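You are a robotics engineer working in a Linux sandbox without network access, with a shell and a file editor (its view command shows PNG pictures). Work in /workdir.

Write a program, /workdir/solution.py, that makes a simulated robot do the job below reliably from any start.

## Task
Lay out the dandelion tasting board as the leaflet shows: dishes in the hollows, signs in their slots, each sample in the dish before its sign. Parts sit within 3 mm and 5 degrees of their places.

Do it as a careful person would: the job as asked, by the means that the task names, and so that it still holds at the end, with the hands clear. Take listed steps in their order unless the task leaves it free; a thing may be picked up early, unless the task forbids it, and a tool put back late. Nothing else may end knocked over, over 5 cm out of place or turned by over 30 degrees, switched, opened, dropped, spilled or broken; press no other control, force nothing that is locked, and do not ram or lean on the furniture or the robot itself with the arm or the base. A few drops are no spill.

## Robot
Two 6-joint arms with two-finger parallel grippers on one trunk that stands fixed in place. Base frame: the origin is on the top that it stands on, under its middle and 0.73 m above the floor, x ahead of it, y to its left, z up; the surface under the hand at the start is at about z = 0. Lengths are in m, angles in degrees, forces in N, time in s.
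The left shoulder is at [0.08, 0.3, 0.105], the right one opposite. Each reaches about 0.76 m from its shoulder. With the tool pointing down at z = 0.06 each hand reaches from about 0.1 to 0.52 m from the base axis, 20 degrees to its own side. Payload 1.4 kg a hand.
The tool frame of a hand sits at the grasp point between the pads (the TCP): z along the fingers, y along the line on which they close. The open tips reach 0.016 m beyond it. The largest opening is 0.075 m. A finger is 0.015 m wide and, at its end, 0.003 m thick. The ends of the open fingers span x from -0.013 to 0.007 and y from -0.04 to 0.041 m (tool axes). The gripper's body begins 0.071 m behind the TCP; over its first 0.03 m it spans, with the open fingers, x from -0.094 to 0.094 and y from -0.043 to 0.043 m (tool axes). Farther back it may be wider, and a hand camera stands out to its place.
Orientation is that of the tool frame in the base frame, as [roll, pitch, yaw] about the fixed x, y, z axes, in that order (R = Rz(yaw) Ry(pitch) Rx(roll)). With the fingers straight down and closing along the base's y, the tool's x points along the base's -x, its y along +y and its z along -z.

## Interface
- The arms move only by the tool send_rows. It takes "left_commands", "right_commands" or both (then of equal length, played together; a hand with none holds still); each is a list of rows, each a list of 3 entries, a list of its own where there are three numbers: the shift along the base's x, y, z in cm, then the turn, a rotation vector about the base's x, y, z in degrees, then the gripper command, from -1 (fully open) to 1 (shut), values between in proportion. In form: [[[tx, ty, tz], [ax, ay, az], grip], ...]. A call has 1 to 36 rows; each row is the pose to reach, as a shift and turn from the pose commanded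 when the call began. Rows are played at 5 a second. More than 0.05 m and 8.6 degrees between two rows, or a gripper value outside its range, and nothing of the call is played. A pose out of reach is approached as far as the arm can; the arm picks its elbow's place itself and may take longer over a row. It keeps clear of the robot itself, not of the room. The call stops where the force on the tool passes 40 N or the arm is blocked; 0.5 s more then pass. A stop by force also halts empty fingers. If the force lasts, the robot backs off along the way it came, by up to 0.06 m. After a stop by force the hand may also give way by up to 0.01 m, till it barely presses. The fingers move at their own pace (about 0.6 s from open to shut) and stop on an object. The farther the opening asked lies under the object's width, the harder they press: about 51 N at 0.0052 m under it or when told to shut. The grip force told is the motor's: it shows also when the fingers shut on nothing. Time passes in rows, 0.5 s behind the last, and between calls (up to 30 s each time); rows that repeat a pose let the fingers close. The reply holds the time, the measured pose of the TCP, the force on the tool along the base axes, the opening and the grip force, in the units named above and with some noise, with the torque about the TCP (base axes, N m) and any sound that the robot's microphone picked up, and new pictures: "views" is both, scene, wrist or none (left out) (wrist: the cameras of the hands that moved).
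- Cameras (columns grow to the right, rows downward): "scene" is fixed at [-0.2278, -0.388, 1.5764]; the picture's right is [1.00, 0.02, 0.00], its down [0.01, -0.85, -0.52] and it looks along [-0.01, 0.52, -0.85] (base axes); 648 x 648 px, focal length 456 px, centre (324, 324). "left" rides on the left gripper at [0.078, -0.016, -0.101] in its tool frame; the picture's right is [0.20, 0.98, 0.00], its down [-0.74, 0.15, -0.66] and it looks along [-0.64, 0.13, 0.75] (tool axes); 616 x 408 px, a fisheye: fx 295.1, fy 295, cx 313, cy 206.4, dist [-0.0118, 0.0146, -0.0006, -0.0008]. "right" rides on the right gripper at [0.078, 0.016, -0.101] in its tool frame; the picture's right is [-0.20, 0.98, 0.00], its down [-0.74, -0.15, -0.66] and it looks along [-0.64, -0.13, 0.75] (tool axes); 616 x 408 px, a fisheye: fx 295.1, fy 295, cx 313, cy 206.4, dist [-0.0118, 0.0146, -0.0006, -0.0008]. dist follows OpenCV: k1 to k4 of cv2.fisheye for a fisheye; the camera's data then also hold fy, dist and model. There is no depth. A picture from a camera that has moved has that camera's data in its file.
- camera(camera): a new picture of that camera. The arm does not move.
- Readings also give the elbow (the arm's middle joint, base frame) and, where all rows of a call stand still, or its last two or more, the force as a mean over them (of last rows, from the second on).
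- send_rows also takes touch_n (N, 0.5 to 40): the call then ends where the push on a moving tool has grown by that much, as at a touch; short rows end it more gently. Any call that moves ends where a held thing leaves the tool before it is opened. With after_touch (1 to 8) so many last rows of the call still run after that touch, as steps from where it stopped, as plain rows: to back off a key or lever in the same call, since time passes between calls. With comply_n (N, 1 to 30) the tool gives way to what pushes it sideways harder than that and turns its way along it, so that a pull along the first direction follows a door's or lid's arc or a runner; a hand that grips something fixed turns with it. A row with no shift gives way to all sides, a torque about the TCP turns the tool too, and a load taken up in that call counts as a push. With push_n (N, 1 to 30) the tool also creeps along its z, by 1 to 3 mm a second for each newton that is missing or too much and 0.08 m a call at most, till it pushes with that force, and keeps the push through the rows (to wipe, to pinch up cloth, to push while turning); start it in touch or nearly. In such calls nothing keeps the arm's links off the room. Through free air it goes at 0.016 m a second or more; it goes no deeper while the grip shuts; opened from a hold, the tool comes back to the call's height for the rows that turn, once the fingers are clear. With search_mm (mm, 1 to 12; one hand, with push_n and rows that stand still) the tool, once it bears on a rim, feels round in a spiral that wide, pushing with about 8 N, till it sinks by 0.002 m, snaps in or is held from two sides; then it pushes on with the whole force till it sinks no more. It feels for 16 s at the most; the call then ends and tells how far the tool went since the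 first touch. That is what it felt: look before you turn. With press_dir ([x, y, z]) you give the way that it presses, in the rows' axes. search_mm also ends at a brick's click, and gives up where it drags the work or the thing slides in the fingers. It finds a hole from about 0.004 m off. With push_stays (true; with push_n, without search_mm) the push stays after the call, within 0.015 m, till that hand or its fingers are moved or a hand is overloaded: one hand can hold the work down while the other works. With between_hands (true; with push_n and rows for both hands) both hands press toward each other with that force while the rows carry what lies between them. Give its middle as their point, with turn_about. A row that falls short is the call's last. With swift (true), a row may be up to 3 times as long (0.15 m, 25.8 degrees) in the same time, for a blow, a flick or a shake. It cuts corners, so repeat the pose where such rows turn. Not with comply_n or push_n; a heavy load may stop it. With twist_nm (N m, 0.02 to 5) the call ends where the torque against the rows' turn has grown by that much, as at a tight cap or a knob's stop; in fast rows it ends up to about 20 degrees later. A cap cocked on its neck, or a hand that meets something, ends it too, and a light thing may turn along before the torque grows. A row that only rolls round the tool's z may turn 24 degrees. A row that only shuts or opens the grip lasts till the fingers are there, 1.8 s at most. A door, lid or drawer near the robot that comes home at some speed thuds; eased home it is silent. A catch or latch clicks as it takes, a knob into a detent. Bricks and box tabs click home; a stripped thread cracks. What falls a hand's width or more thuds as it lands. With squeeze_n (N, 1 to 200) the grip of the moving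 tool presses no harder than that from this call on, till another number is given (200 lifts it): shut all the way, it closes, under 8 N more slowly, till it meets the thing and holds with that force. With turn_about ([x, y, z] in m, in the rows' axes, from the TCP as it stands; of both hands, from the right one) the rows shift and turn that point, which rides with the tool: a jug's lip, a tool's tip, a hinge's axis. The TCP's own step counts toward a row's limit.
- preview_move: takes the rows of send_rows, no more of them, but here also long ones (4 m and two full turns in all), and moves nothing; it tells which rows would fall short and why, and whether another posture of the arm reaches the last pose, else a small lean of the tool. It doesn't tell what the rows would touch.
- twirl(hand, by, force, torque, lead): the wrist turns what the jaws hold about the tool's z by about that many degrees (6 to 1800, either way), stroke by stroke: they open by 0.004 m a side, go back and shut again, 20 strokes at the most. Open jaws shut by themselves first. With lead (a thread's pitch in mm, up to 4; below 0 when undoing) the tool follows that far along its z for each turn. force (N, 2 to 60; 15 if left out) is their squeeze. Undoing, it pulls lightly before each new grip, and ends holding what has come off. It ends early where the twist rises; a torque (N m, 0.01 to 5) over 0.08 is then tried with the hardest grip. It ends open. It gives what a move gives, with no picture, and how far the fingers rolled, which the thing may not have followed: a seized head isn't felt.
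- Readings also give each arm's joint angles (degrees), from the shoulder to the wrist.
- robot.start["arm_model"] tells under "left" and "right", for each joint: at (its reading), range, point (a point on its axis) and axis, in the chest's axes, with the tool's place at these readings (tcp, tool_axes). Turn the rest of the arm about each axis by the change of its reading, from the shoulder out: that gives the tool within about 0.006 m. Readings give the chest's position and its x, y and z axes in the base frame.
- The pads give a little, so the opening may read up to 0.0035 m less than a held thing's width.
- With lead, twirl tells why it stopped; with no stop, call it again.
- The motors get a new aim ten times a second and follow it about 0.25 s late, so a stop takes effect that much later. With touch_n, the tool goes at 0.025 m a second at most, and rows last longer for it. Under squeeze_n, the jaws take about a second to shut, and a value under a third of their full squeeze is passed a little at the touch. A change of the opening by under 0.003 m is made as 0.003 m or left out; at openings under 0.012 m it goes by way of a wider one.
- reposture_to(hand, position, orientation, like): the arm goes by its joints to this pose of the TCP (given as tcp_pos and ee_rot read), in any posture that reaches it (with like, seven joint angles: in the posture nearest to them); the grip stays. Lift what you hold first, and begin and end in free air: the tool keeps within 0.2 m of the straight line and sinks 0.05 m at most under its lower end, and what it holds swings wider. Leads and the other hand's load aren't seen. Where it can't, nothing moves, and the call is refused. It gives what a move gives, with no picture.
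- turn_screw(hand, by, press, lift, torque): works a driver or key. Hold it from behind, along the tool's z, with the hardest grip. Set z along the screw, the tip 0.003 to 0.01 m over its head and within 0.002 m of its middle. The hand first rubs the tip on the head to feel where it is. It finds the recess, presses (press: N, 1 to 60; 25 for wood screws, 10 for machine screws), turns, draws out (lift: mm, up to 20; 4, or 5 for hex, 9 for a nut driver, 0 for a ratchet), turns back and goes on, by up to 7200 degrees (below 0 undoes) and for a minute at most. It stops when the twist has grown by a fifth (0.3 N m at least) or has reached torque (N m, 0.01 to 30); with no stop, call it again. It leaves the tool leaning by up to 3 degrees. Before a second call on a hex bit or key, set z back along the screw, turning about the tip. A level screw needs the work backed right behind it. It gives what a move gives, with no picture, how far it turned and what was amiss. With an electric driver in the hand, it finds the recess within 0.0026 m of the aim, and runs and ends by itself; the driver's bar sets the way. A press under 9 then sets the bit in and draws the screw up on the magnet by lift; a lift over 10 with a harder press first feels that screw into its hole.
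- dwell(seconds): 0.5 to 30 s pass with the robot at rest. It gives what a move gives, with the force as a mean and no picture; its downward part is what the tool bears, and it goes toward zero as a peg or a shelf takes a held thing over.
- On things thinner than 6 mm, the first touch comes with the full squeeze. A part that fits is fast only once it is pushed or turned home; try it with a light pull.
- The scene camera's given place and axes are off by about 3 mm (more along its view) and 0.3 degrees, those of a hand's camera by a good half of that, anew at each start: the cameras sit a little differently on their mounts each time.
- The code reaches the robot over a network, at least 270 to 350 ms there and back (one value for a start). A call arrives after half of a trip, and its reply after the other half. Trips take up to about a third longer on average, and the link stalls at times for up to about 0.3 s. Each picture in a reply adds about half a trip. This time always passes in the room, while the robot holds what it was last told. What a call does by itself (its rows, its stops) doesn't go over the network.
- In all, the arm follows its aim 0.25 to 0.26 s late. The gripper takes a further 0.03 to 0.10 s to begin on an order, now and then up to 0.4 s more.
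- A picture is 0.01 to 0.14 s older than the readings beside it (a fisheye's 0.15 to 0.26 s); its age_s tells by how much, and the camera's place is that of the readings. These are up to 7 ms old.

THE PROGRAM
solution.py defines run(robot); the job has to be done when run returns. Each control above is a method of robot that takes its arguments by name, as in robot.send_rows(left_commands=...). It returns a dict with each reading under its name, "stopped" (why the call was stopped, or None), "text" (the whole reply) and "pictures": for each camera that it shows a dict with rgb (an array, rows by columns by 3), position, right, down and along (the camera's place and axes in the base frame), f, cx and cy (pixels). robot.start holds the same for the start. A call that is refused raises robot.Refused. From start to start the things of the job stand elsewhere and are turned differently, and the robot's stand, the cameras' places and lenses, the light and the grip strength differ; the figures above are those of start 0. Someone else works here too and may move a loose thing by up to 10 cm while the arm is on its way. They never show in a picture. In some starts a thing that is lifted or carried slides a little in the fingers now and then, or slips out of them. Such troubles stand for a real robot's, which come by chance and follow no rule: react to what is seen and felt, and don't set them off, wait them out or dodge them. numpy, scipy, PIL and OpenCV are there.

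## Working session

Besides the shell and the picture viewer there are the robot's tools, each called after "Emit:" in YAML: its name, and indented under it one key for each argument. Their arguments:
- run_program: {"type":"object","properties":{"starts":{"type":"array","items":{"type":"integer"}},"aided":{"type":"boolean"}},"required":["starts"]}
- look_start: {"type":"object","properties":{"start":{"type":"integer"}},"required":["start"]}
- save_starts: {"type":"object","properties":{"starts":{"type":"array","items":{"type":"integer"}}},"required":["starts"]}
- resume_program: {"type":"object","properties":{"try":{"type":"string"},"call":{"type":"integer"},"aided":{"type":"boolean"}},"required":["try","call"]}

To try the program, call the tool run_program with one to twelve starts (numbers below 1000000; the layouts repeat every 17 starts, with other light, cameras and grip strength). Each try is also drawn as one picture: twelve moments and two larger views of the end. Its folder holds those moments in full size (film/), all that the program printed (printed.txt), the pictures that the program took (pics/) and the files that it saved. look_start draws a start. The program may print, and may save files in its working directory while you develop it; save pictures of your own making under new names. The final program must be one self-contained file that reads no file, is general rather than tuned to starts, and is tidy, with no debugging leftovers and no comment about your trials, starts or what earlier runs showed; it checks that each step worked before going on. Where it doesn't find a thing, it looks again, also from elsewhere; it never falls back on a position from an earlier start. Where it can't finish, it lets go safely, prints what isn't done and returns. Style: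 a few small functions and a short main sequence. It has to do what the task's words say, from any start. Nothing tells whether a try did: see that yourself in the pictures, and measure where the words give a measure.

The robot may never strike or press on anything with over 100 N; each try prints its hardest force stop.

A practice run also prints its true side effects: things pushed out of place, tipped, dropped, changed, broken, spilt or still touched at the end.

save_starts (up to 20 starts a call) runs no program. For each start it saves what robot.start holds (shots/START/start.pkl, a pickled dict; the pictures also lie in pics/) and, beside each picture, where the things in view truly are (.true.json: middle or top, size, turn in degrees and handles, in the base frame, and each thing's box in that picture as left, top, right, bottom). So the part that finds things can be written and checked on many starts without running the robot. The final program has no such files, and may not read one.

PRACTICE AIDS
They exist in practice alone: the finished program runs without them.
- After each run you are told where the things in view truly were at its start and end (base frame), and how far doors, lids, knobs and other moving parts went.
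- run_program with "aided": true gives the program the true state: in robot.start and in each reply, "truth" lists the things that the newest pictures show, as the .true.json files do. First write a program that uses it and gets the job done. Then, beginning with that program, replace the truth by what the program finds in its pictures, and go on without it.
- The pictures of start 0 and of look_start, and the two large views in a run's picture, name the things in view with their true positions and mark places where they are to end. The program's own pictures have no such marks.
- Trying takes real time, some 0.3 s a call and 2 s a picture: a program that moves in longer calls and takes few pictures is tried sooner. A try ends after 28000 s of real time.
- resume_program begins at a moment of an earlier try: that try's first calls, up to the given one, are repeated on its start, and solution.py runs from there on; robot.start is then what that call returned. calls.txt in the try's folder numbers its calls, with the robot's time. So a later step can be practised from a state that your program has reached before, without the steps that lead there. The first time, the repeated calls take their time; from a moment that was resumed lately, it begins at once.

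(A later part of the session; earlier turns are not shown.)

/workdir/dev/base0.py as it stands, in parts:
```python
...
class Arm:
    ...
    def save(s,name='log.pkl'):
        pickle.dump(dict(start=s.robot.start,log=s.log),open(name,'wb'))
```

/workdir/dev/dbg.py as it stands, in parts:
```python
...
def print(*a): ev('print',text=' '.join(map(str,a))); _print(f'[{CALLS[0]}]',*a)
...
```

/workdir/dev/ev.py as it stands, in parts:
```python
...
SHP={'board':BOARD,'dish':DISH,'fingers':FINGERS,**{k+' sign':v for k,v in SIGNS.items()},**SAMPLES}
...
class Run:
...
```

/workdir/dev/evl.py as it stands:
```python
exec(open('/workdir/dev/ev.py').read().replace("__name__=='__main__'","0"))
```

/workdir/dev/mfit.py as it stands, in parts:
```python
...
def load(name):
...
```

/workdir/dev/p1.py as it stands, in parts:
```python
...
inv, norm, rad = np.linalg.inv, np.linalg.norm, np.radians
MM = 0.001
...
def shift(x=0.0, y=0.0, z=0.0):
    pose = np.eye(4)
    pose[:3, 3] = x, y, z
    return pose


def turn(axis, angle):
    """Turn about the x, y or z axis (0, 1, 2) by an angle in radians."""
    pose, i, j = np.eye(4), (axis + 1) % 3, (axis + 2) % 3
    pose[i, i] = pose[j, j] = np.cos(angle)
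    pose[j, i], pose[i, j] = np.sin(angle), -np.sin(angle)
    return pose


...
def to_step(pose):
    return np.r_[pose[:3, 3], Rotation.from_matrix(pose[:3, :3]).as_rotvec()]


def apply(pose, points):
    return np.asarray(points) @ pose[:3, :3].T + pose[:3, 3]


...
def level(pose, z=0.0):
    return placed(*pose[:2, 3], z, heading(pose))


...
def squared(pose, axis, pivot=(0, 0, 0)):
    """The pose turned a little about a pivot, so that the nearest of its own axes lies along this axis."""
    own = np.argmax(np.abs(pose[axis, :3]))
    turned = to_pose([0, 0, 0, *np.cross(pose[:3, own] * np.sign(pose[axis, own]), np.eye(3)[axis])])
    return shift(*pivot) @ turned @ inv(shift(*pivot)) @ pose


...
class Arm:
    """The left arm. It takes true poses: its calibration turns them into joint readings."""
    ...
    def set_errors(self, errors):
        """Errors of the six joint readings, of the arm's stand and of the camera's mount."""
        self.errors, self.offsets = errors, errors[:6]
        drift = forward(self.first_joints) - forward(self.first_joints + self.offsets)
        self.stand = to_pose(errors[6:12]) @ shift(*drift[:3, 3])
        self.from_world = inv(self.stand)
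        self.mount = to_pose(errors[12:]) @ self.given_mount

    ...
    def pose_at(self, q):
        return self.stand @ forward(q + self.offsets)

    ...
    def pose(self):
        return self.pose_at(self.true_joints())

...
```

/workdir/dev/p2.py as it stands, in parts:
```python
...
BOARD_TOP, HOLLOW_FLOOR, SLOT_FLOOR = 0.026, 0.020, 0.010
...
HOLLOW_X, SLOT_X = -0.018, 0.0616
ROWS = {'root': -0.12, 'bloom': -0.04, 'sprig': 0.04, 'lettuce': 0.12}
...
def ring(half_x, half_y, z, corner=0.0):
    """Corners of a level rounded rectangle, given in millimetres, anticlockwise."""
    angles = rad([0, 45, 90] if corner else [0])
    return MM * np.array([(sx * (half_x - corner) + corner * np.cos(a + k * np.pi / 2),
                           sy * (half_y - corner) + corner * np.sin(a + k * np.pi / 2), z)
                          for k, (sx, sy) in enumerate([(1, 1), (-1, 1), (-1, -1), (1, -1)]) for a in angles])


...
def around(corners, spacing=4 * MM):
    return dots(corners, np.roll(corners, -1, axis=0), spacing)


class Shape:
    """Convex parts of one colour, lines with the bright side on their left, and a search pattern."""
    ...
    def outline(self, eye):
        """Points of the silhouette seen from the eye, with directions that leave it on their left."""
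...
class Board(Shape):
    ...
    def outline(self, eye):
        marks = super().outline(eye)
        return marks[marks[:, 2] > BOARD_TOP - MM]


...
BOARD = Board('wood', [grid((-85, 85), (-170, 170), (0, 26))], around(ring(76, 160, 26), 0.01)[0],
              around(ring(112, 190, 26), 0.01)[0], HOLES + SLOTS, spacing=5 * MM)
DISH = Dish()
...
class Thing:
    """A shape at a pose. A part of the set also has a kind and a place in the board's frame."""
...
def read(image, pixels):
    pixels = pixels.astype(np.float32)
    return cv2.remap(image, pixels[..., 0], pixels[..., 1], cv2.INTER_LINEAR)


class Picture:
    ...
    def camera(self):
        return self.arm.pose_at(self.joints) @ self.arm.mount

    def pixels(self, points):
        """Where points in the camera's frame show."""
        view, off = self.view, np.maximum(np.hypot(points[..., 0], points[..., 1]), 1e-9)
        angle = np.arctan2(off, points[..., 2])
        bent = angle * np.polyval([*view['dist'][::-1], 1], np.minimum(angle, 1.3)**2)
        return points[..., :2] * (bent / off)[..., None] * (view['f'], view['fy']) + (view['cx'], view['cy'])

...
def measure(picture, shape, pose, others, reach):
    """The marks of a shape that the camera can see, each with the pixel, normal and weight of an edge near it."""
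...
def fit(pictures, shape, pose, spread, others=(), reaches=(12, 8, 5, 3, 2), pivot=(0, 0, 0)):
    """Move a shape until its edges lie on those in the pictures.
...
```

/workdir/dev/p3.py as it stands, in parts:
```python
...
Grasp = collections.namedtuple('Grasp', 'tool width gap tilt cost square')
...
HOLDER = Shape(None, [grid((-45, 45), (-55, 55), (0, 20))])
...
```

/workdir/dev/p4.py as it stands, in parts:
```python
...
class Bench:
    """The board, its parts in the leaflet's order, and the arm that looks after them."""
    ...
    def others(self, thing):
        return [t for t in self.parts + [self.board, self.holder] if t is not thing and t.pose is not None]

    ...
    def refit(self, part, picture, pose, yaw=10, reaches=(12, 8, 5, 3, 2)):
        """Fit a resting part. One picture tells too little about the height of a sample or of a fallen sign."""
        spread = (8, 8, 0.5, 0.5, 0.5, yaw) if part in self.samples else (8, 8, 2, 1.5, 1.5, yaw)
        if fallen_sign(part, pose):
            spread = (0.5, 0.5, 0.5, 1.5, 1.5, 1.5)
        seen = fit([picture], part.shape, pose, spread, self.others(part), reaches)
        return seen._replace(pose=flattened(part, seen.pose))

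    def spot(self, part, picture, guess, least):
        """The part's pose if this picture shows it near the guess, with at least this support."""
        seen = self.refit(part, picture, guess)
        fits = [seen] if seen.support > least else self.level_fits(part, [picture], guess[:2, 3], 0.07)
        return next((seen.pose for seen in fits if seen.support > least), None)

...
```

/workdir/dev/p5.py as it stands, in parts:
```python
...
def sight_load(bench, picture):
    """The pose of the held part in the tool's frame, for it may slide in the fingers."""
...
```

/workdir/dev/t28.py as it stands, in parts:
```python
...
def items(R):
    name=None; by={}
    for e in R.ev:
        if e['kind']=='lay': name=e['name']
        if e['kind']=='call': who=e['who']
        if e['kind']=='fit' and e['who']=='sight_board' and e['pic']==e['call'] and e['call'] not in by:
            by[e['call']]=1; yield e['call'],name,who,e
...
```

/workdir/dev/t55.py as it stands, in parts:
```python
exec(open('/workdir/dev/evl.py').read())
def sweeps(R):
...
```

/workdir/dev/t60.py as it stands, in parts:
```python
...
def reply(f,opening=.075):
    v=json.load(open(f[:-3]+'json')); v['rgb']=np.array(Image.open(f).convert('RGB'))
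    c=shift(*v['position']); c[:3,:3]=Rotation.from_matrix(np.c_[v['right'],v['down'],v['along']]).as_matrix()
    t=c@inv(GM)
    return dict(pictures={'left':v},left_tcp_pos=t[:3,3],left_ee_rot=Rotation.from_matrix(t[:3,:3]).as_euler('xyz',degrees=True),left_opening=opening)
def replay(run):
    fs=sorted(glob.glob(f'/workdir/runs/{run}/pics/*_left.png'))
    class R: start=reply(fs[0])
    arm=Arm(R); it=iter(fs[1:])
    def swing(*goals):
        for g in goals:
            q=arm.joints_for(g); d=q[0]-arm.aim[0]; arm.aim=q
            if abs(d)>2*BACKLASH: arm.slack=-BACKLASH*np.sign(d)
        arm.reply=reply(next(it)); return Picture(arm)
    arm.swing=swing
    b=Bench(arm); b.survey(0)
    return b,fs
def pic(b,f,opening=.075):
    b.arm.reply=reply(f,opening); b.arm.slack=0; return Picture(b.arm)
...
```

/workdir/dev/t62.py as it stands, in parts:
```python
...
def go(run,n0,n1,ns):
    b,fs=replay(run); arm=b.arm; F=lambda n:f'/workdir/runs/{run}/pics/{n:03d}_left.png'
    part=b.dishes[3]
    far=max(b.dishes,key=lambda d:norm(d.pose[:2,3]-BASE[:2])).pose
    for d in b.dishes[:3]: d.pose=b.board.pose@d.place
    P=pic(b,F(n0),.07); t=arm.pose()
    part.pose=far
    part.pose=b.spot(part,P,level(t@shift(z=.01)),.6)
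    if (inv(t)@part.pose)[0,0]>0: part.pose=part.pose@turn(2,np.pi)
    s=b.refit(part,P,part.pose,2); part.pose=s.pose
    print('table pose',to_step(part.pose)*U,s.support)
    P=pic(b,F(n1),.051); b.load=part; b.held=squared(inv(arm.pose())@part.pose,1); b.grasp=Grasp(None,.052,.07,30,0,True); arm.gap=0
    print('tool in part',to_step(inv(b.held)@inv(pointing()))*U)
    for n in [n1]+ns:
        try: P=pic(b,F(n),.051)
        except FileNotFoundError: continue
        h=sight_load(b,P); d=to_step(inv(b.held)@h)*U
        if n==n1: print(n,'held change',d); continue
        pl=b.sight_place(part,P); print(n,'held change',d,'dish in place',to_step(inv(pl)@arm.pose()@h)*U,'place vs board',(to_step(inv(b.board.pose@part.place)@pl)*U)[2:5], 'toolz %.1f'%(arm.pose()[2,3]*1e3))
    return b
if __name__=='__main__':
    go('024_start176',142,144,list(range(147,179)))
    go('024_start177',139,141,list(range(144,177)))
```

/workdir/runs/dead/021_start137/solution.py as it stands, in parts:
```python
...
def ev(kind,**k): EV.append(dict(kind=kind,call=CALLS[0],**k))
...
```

View /tmp/z.png

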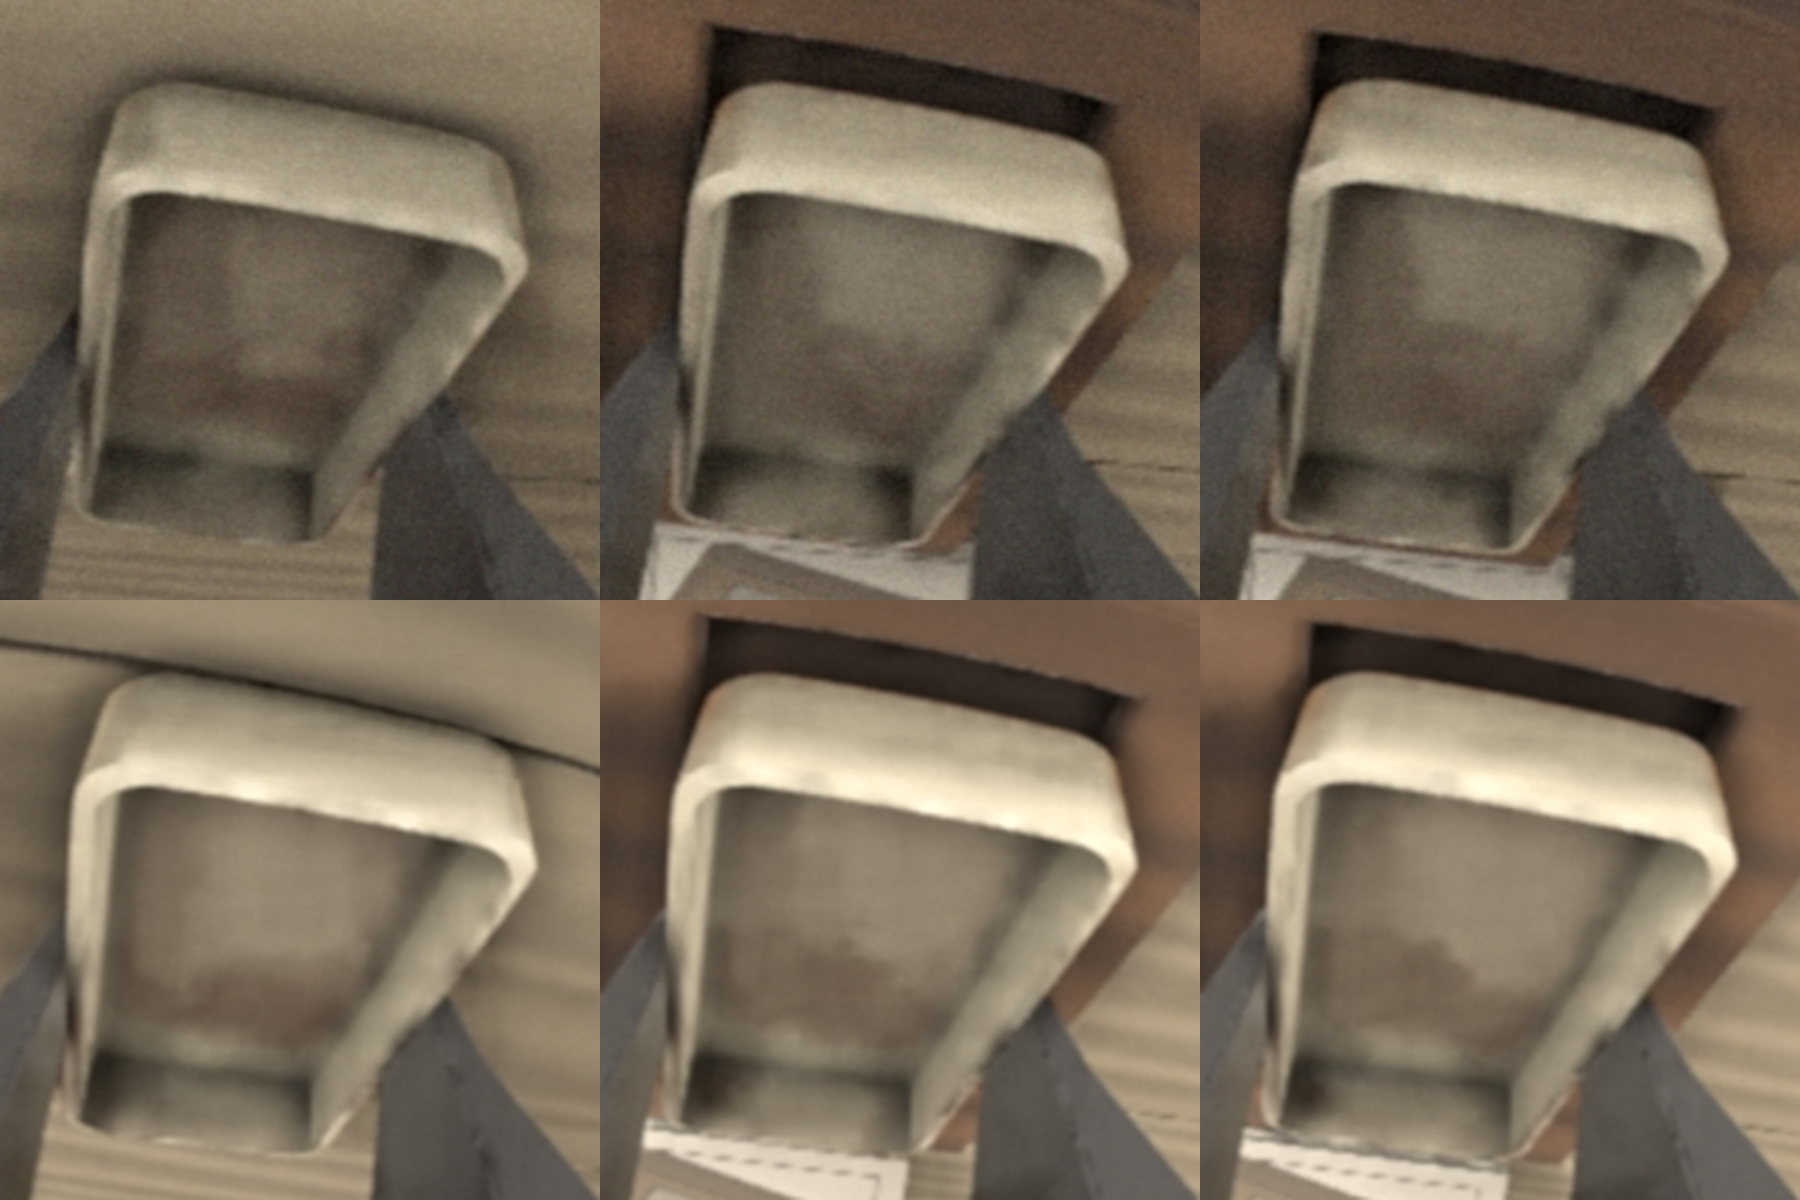

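```bash
cd /workdir/dev; cat > t63.py <<'E'
exec(open('/workdir/dev/t62.py').read().split("def go(")[0])
def setup(run,n0,n1,op=.051):
    import os
    c=f'/tmp/rep_{run}.pkl'
    if os.path.exists(c):
        st=pickle.load(open(c,'rb')); fs=sorted(glob.glob(f'/workdir/runs/{run}/pics/*_left.png'))
        class R: start=reply(fs[0])
        b=Bench(Arm(R)); b.arm.set_errors(st[0]); b.board.pose,b.holder.pose=st[1:3]
        for p,q in zip(b.parts,st[3]): p.pose=q
    else:
        b,fs=replay(run); pickle.dump((b.arm.errors,b.board.pose,b.holder.pose,[p.pose for p in b.parts]),open(c,'wb'))
    return b
def draw(P,shape,pose,others,reach=2):
    m=measure(P,shape,pose,others,reach); px=P.pixels(apply(inv(P.camera())@pose,m[:,:3])); Z=4
    im=cv2.resize(P.view['rgb'],None,fx=Z,fy=Z,interpolation=cv2.INTER_CUBIC)
    for p,r in zip(px,m):
        cv2.circle(im,tuple(((p+.5)*Z).round().astype(int)),2,(255,0,0) if r[7]==0 else (0,0,255),-1)
        if r[7]>0: cv2.circle(im,tuple(((r[3:5]+.5)*Z).round().astype(int)),2,(0,255,0),-1)
    return im[40*Z:250*Z,240*Z:420*Z]
if __name__=='__main__':
    ims=[]
    for run,n0,n1,ns in (('024_start176',142,144,(153,163)),('024_start177',139,141,(150,155))):
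        b=setup(run,n0,n1); arm=b.arm; F=lambda n:f'/workdir/runs/{run}/pics/{n:03d}_left.png'; part=b.dishes[3]
        for d in b.dishes[:3]: d.pose=b.board.pose@d.place
        P=pic(b,F(n0),.07); t=arm.pose(); part.pose=b.spot(part,P,level(t@shift(z=.01)),.6)
        if (inv(t)@part.pose)[0,0]>0: part.pose=part.pose@turn(2,np.pi)
        part.pose=b.refit(part,P,part.pose,2).pose; ims.append(draw(P,DISH,part.pose,b.others(part)))
        P=pic(b,F(n1),.051); b.load=part; b.held=squared(inv(arm.pose())@part.pose,1); b.grasp=Grasp(None,.052,.07,30,0,True); arm.gap=0
        for n in ns:
            P=pic(b,F(n),.051); h=sight_load(b,P); ims.append(draw(P,DISH,part.pose,b.others(part))); print(n,to_step(inv(b.held)@h)*U)
    Image.fromarray(np.vstack([np.hstack(ims[:3]),np.hstack(ims[3:])])).save('/tmp/z.png')
E
python3 t63.py
```

```text
153 [-0.1 -2.3  0.4 -1.   0.1 -1.1]
163 [-0.9 -1.3 -1.7 -0.4  1.1 -0.1]
150 [-1.1 -2.1  2.2 -1.2 -0.9 -1.2]
155 [-2.1 -0.8 -0.2 -0.   1.3  0.2]
```

View /tmp/z.png

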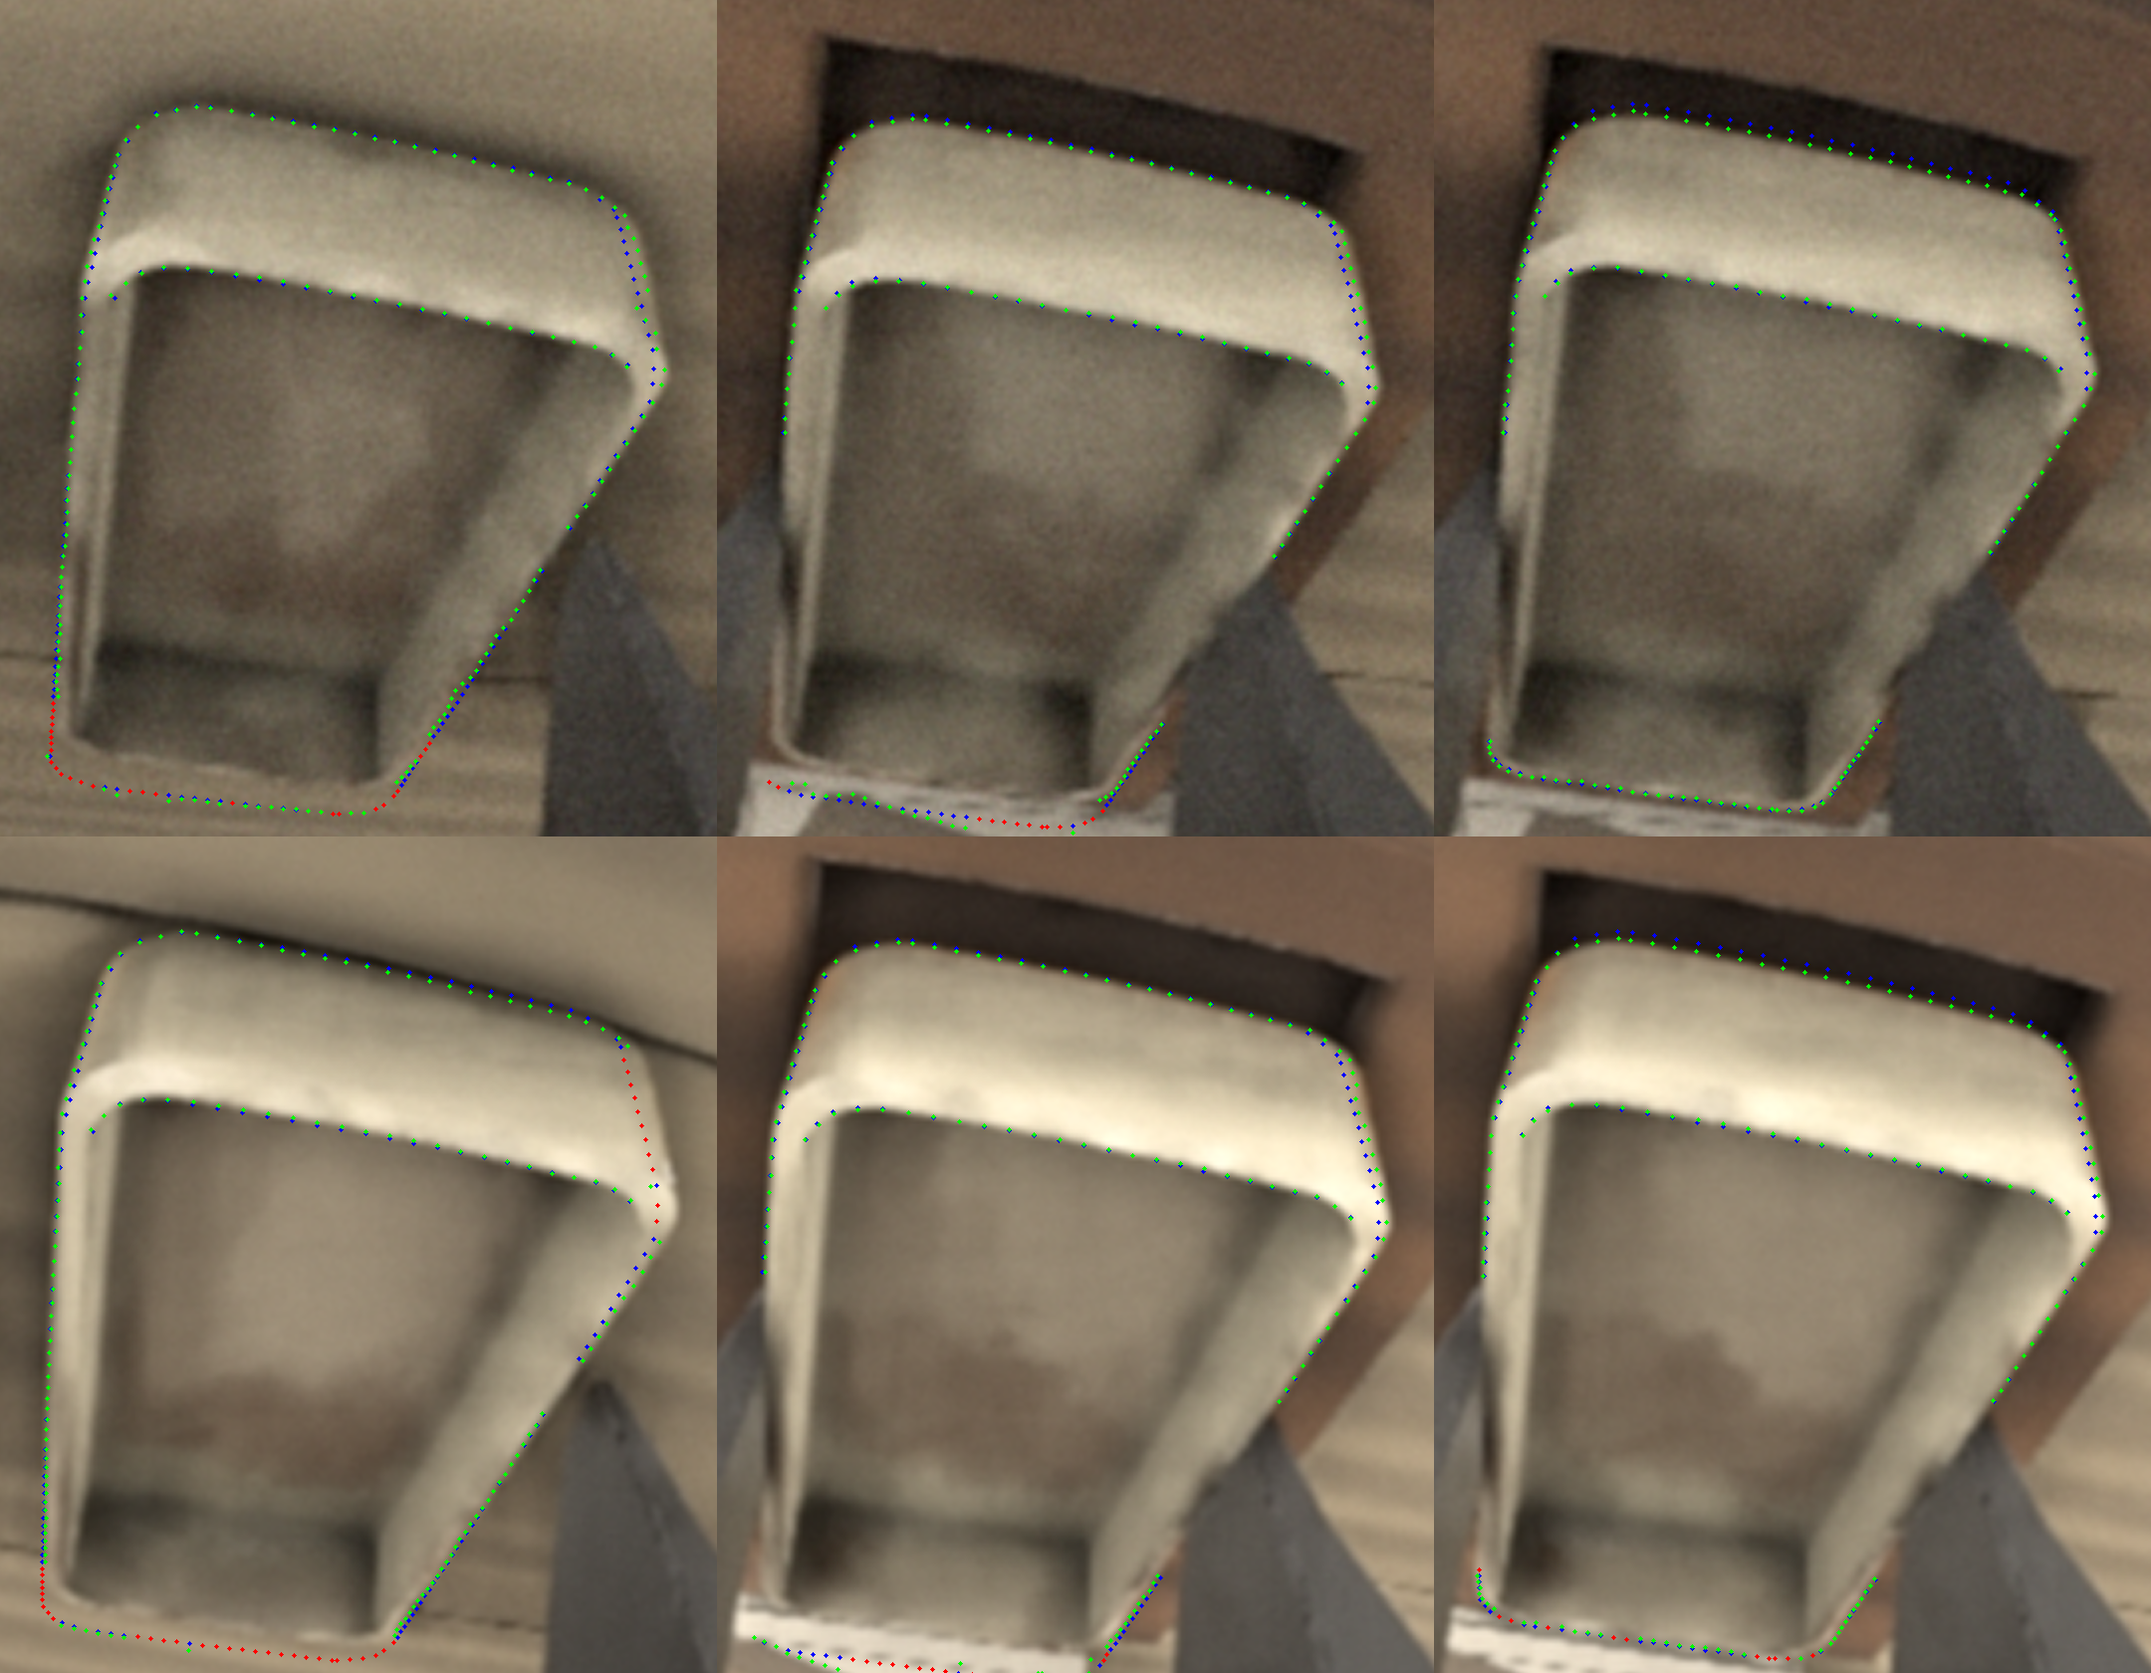

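```bash
cd /workdir/dev; cat ev.py | head -60; ls -d ../runs/*/ev.pkl | wc -l; ls -d ../runs/*/ev.pkl | cut -d/ -f3 | tr '\n' ' '
```

```text
exec(open('/workdir/dev/off.py').read())
SHP={'board':BOARD,'dish':DISH,'fingers':FINGERS,**{k+' sign':v for k,v in SIGNS.items()},**SAMPLES}
TN={'tasting board':'board','tasting dish':'dish','root sign':'root sign','flower sign':'bloom sign','leaf sign':'sprig sign','lettuce sign':'lettuce sign','lettuce heart':'lettuce','root stick':'root','dandelion leaf sprig':'sprig','dandelion bloom':'bloom'}
class Run:
    def __init__(s,name):
        name=sorted(glob.glob(f'/workdir/runs/{name}*'),key=len)[0]; s.name=name
        s.D=pickle.load(open(name+'/ev.pkl','rb')); s.ev=s.D['ev']; s.a=A(s.D['state']); s.pics={e['call']:e for e in s.ev if e['kind']=='pic'}
    def file(s,c):
        F=sorted((f for f in glob.glob(s.name+'/pics/*_left.png')),key=lambda f:int(os.path.basename(f).split('_')[0]))[1:]; L=[e['call'] for e in s.ev if e['kind']=='call' and e.get('pic')] or list(s.pics); return F[L.index(c)]
    def pic(s,c):
        e=s.pics[c]; p=s.a.pic(dict(q=e['q'],opening=e['opening'],view={**e['view'],'rgb':cv2.imdecode(e['view']['rgb'],1) if e['view']['rgb'] is not None else cv2.imread(s.file(c))[:,:,::-1].copy()})); p.id=c; return p
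    def truth(s,c,shape,near):
        T=[t for t in s.pics[c]['truth'] or () if TN.get(t['name'])==shape]
        return min(T,key=lambda t:norm(np.array(t['centre'][:2])-near[:2,3]),default=None)
    def log(s,lo=0,hi=9999,fits=True,calls=False):
        for e in s.ev:
            if not lo<=e['call']<=hi: continue
            k=e['kind']
            if k=='lay': print(e['call'],'LAY',e['name'])
            if k=='print': print(e['call'],'PRINT',e['text'])
            if k=='reach': print(e['call'],'  settle',e.get('who'),e['miss']*1000,'goal',e['goal'][:3,3]*1000,'tilt %.0f'%np.degrees(np.arccos(-e['goal'][2,2])))
            if k=='call' and (calls or e['reply']['stopped'] or 'heard' in e['reply']['text'] or 'grip' in e['who']):
                r=e['reply']; print(e['call'],'   call',e['n'],'/'.join(e['who'][-4:-1]),np.array(r['left_tcp_pos'])*1000,'F',r['left_wrist_force'],'op',r['left_opening'],r['left_grip_force'],r['stopped'] or '')
            if k=='fit' and e['who'] not in ('<listcomp>','<genexpr>','mount_error','sightings') and e['pic']==e['call'] and fits:
                t=s.truth(e['pic'],e['shape'],e['pose']); x=''
                if t:
                    c=apply(e['pose'],(0,0,SHP[e['shape']].high[2]/2)); x='err %s %.1f tilt %s/%.1f'%((c-t['centre'])*1000,(heading(e['pose'])-t['yaw']-(0 if e['shape'] in SAMPLES else 90)+90)%180-90,t.get('tilt'),np.degrees(np.arccos(min(1,e['pose'][2,2]))))
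                print(e['call'],'  fit',e['who'],e['shape'],'s%.2f n%d'%(e['support'],e['count']),'moved',err(e['start'],e['pose']).round(1),x)
    def show(s,calls,sc=1,crop=None,n=3):
        ims=[]
        for c in calls:
            p=s.pic(c); F=[e for e in s.ev if e['kind']=='fit' and e['pic']==c and e['shape']!='fingers']
            im=overlay(p,[(SHP[e['shape']],e['pose'],(255,0,255) if e['shape']!='board' else (0,255,255)) for e in F],sc,None)
            if crop: x,y,w,h=[int(v*sc) for v in crop]; im=im[y:y+h,x:x+w].copy()
            cv2.putText(im,str(c),(3,14),0,.5,(255,255,0),1); ims.append(im)
        sheet(ims,n)
if __name__=='__main__' and len(sys.argv)>1:
    R=Run(sys.argv[1]); R.log(*[int(v) for v in sys.argv[2:]])
70
010_start0 011_start0 011_start1 011_start15 011_start3 013_start12 013_start8 017_start10 017_start11 017_start13 017_start14 017_start16 017_start2 017_start4 017_start5 017_start6 017_start7 017_start8 017_start9 018_start13 018_start14 018_start16 018_start17 018_start18 018_start2 018_start29 018_start32 018_start37 018_start6 018_start8 018_start9 019_start102 019_start106 019_start107 019_start108 019_start109 019_start110 019_start111 019_start112 019_start114 019_start118 020_start120 020_start121 020_start122 020_start124 020_start125 020_start126 020_start129 020_start130 020_start131 020_start132 020_start134 021_start136 021_start138 021_start139 021_start142 021_start143 021_start149 021_start152 022_start149 023_start153 023_start154 023_start156 023_start157 023_start158 023_start159 023_start160 023_start163 023_start166 023_start167 
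```

```bash
cd /workdir/dev; cat off.py | head -30; cat > t64.py <<'E'
exec(open('/workdir/dev/evl.py').read())
from multiprocessing import Pool
U=np.array([1e3,1e3,1e3,57.3,57.3,57.3])
class D2(Dish):
    def __init__(s,rb=0,far=False,rt=0,inner=(49.5,23.5,22)):
        super().__init__(); s.far=far
        pts=[ring(52-rb,26-rb,0,7-rb),ring(52-.3*rb,26-.3*rb,.3*rb,7-.3*rb),ring(52,26,rb,7)] if rb else [ring(52,26,0,7)]
        pts+=[ring(52-rt,26-rt,22,7-rt),ring(52,26,22-rt,7)] if rt else [ring(52,26,22,7)]
        s.body=Shape(None,[np.vstack(pts)]); s.lines=[np.hstack(around(ring(*inner,4.5)[::-1],2*MM))]
    def marks(s,eye):
        rim=s.lines[0]; hiding=np.cross(rim[:,3:],eye-rim[:,:3])[:,2]>0
        if s.far: hiding|=np.abs(rim[:,4])>.9
        return [(s.body.outline(eye),'light'),(rim[hiding],'light')]
def carries(R):
    """(table fit events, slid events, seated fit) per dish move"""
    out=[]; tab=[]; sl={}
    for e in R.ev:
        if e['kind']=='fit' and e['shape']=='dish' and e['pic']==e['call']:
            if e['who']=='refit':
                if sl: out.append((tab[-1] if tab else None,list(sl.values()),e)); sl={}; tab=[]
                tab.append(e)
            elif e['who'] in('slid','<genexpr>','sight_load') and e['spread'][0]<4: sl.setdefault(e['call'],e)
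        if e['kind']=='print': tab=[]; sl={}
    return [c for c in out if c[0]]
def oth(e): return [Thing(n,SHP.get(n,HOLDER),p) for n,p in e['others']]
def one(args):
    name,V=args; R=Run(name); out=[]
    B={e['call']:e for e in R.ev if e['kind']=='fit' and e['shape']=='board' and e['who'] in('sight','sight_place')}
    for tab,sl,seat in carries(R):
        if sl[-1]['call'] not in B or seat['call'] not in B or abs(tab['pose'][2,3])>.01: continue
        tool=lambda P:P.arm.pose_at(P.joints)
        def place(c,near):
            b=B[c]['pose']; p=min((b@shift(HOLLOW_X,y,HOLLOW_FLOOR) for y in ROWS.values()),key=lambda p:norm((p-near)[:2,3])); return p if (inv(p)@near)[0,0]>0 else p@turn(2,np.pi)
        P=R.pic(tab['call']); Ps=[R.pic(e['call']) for e in sl[1:5]]; Pseat=R.pic(seat['call'])
        tilt=np.degrees(np.arccos(-tool(P)[2,2]))
        # the sunk pose: picture after the last sighting
        nxt=min(c for c in R.pics if c>sl[-1]['call']); Pl=R.pic(nxt)
        bl=fit([Pl],BOARD,B[sl[-1]['call']]['pose'],(4,4,1,.3,.3,1),oth(B[sl[-1]['call']])[:0]+[Thing('d',DISH,tool(Pl)@inv(tool(R.pic(sl[-1]['call'])))@sl[-1]['pose'])]+[t for t in oth(sl[-1]) if t.shape is DISH])
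        B[nxt]=dict(pose=bl.pose); true=inv(tool(Pl))@place(nxt,sl[-1]['pose'])
        row=dict(run=name,call=tab['call'],tilt=tilt,n=len(sl))
        for k,kw in V.items():
            S=D2(**kw); f=fit([P],S,level(tab['start']),(8,8,2,1.5,1.5,2),oth(tab))
            held=squared(inv(tool(P))@f.pose,1); H=[]
            for Q,e in zip(Ps,sl[1:]):
                g=fit([Q],S,tool(Q)@held,(2.5,1.5,2.5,1,2.5,1.5),oth(e),pivot=apply(inv(held),(0,0,.01))); H.append(np.r_[to_step(inv(true)@inv(tool(Q))@g.pose)*U,g.support])
            s=fit([Pseat],S,seat['start'],(8,8,2,1.5,1.5,10),oth(seat)); loc=inv(place(seat['call'],s.pose))@s.pose
            row[k]=(np.r_[to_step(inv(level(f.pose))@f.pose)*U,f.support],np.array(H),np.r_[to_step(loc)*U,s.support,(apply(loc,DISH.corners)-DISH.corners)[:,2].max()*1e3])
        out.append(row)
    return out
def report(O,V):
    np.set_printoptions(suppress=True,precision=2,linewidth=200)
    for k in V:
        print('==',k)
        for lo,hi in ((0,5),(5,15),(15,60)):
            G=[o for o in O if lo<=o['tilt']<hi]; T=np.array([o[k][0] for o in G]); H=np.vstack([o[k][1] for o in G if len(o[k][1])]); H=H[np.abs(H[:,:3]).max(1)<8]
            j=np.array([np.ptp(o[k][1][:,4]) for o in G if len(o[k][1])>1])
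            print(f'tilt {lo}-{hi} n={len(G)} table z,roll,pitch,sup',T.mean(0)[[2,3,4,6]],'sd',T.std(0)[[2,3,4]],'| held',H.mean(0),'sd',H.std(0)[:6],'jump>1.5: %d'%(j>1.5).sum())
        S=np.array([o[k][2] for o in O]); S=S[np.abs(S[:,:3]).max(1)<6]; print('seated',S.mean(0),'sd',S.std(0),'max',np.sort(S[:,-1])[-4:])
if __name__=='__main__':
    V=eval(sys.argv[1]); cv2.setNumThreads(1)
    runs=[r.split('/')[-2] for r in sorted(glob.glob('/workdir/runs/02[0-3]_*/ev.pkl'))]
    with Pool(2) as p: O=sum(p.map(one,[(r,V) for r in runs],1),[])
    pickle.dump(O,open('t64.pkl','wb')); report(O,V)
E
time OMP_NUM_THREADS=1 python3 t64.py "dict(old={},rb2=dict(rb=2.5),rb2far=dict(rb=2.5,far=True),far=dict(far=True))"
```

```text
import pickle,glob,time,sys,os
os.chdir('/workdir/dev')
for f in ('p1.py','p2.py','p3.py','p4.py','p5.py'):
    if os.path.exists(f): exec(compile(open(f).read(),f,'exec'))
np.set_printoptions(precision=2,suppress=True,linewidth=200)
class A(Arm):
    def __init__(s,D,cal=True): s.first_joints=D['first']; s.given_mount=D['mount']; s.set_errors(D['errors'] if cal else np.zeros(18))
    def true_joints(s): return s.q
    def pic(s,sh): s.q=sh['q']; s.reply={'pictures':{'left':sh['view']},'left_opening':sh['opening']}; return Picture(s)
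def true_things(D):
    out=[]
    for t in D['truth']:
        n=t['name']; c=t['centre']
        sh={'tasting board':BOARD,'tasting dish':DISH,'root sign':SIGNS['root'],'flower sign':SIGNS['bloom'],'leaf sign':SIGNS['sprig'],'lettuce sign':SIGNS['lettuce'],'lettuce heart':SAMPLES['lettuce'],'root stick':SAMPLES['root'],'dandelion leaf sprig':SAMPLES['sprig'],'dandelion bloom':SAMPLES['bloom']}.get(n)
        if sh: out.append(Thing(n,sh,placed(c[0],c[1],t['foot_top_z'][0],t['yaw']+(0 if sh in SAMPLES.values() else 90))))
    return out
def err(a,b):
    s=to_step(inv(a)@b); return np.r_[s[:3]*1000,np.degrees(s[3:])]
def overlay(pic,items,sc=2,crop=None,mask=False):
    im=pic.view['rgb'].copy()
    if mask: im[pic.free==0]//=2
    im=cv2.resize(im,None,fx=sc,fy=sc,interpolation=cv2.INTER_CUBIC); cam=pic.camera(); U=[]
    for sh,T,col in items:
        P=np.vstack([m[:,:3] for m,_ in sh.marks(apply(inv(T),cam[:3,3]))])
        u=(pic.pixels(apply(inv(cam)@T,P))+.5)*sc-.5; U.append(u)
        for p in u: cv2.circle(im,tuple(int(v) for v in p.round()),1,col,-1)
    if crop:
        c=(U[0].min(0)+U[0].max(0))/2; return cv2.getRectSubPix(im,crop,tuple(float(v) for v in c))
    return im
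def sheet(ims,n,name='m.png'):
== old
tilt 0-5 n=84 table z,roll,pitch,sup [ 1.62 -0.15  0.57  0.95] sd [0.5  0.22 0.19] | held [-0.14  0.21  1.17 -0.05 -0.31 -0.    0.98] sd [0.45 0.34 0.64 0.21 0.32 0.19] jump>1.5: 2
tilt 5-15 n=10 table z,roll,pitch,sup [ 1.43 -0.26 -0.22  0.83] sd [0.61 0.21 0.32] | held [ 0.89  0.28  0.69  0.04 -0.39 -0.08  0.89] sd [1.84 0.49 0.8  0.18 0.46 0.24] jump>1.5: 1
tilt 15-60 n=14 table z,roll,pitch,sup [ 2.   -0.13 -1.08  0.73] sd [1.06 0.2  0.75] | held [ 1.95 -0.08  1.21  0.11 -0.25 -0.07  0.79] sd [2.24 0.76 0.98 0.36 1.57 0.46] jump>1.5: 7
seated [ 0.08  0.35  0.09 -0.36  0.66 -0.2   1.    0.87] sd [0.65 0.38 0.66 0.37 0.38 0.25 0.   0.91] max [2.65 2.89 2.97 3.27]
== rb2
tilt 0-5 n=84 table z,roll,pitch,sup [ 1.87 -0.36  0.87  0.96] sd [0.5  0.23 0.21] | held [-0.51  0.14  1.48 -0.13 -0.02 -0.03  0.99] sd [0.43 0.34 0.65 0.2  0.31 0.2 ] jump>1.5: 2
tilt 5-15 n=10 table z,roll,pitch,sup [ 1.54 -0.38  0.04  0.94] sd [0.6  0.18 0.18] | held [ 0.64  0.19  1.03 -0.05 -0.17 -0.14  0.99] sd [2.22 0.45 0.85 0.19 0.31 0.22] jump>1.5: 0
tilt 15-60 n=14 table z,roll,pitch,sup [ 2.22 -0.2  -0.39  0.84] sd [0.4  0.1  0.12] | held [ 0.52 -0.12  1.5  -0.07  0.44 -0.05  0.92] sd [1.26 0.7  0.89 0.29 1.3  0.42] jump>1.5: 1
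seated [ 0.13  0.35  0.05 -0.35  0.63 -0.2   1.    0.82] sd [0.6  0.37 0.59 0.39 0.34 0.25 0.   0.82] max [2.21 2.34 2.38 2.76]
== rb2far
tilt 0-5 n=84 table z,roll,pitch,sup [ 1.86 -0.32  0.87  0.92] sd [0.5  0.23 0.21] | held [-0.51  0.16  1.45 -0.11 -0.01 -0.02  0.94] sd [0.43 0.35 0.63 0.2  0.32 0.16] jump>1.5: 2
tilt 5-15 n=10 table z,roll,pitch,sup [ 1.47 -0.28  0.11  0.93] sd [0.58 0.21 0.17] | held [ 0.63  0.24  0.93  0.01 -0.08 -0.1   0.97] sd [2.22 0.42 0.83 0.18 0.29 0.2 ] jump>1.5: 0
tilt 15-60 n=14 table z,roll,pitch,sup [ 2.07 -0.07 -0.2   0.83] sd [0.39 0.06 0.1 ] | held [ 0.49 -0.08  1.44 -0.02  0.53 -0.03  0.87] sd [1.24 0.78 0.8  0.35 1.42 0.51] jump>1.5: 3
seated [ 0.07  0.38 -0.05 -0.31  0.76 -0.19  0.96  0.82] sd [0.62 0.38 0.6  0.37 0.35 0.25 0.03 0.84] max [2.24 2.37 2.45 2.75]
== far
tilt 0-5 n=84 table z,roll,pitch,sup [ 1.6  -0.12  0.6   0.91] sd [0.5  0.23 0.2 ] | held [-0.15  0.23  1.12 -0.03 -0.28  0.01  0.94] sd [0.45 0.34 0.63 0.21 0.32 0.18] jump>1.5: 2
tilt 5-15 n=10 table z,roll,pitch,sup [ 1.36 -0.13 -0.02  0.82] sd [0.56 0.25 0.17] | held [ 0.85  0.32  0.58  0.07 -0.27 -0.05  0.87] sd [1.88 0.45 0.74 0.19 0.29 0.2 ] jump>1.5: 1
tilt 15-60 n=14 table z,roll,pitch,sup [ 1.77 -0.01 -0.31  0.72] sd [1.   0.16 0.33] | held [ 1.7   0.04  1.03  0.21  0.12 -0.01  0.74] sd [2.15 0.78 0.85 0.34 1.52 0.47] jump>1.5: 4
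seated [ 0.03  0.38 -0.01 -0.31  0.78 -0.19  0.97  0.87] sd [0.65 0.39 0.66 0.35 0.38 0.25 0.03 0.93] max [2.69 2.94 2.95 3.35]
real	0m35.395s
user	1m6.207s
sys	0m0.499s
```

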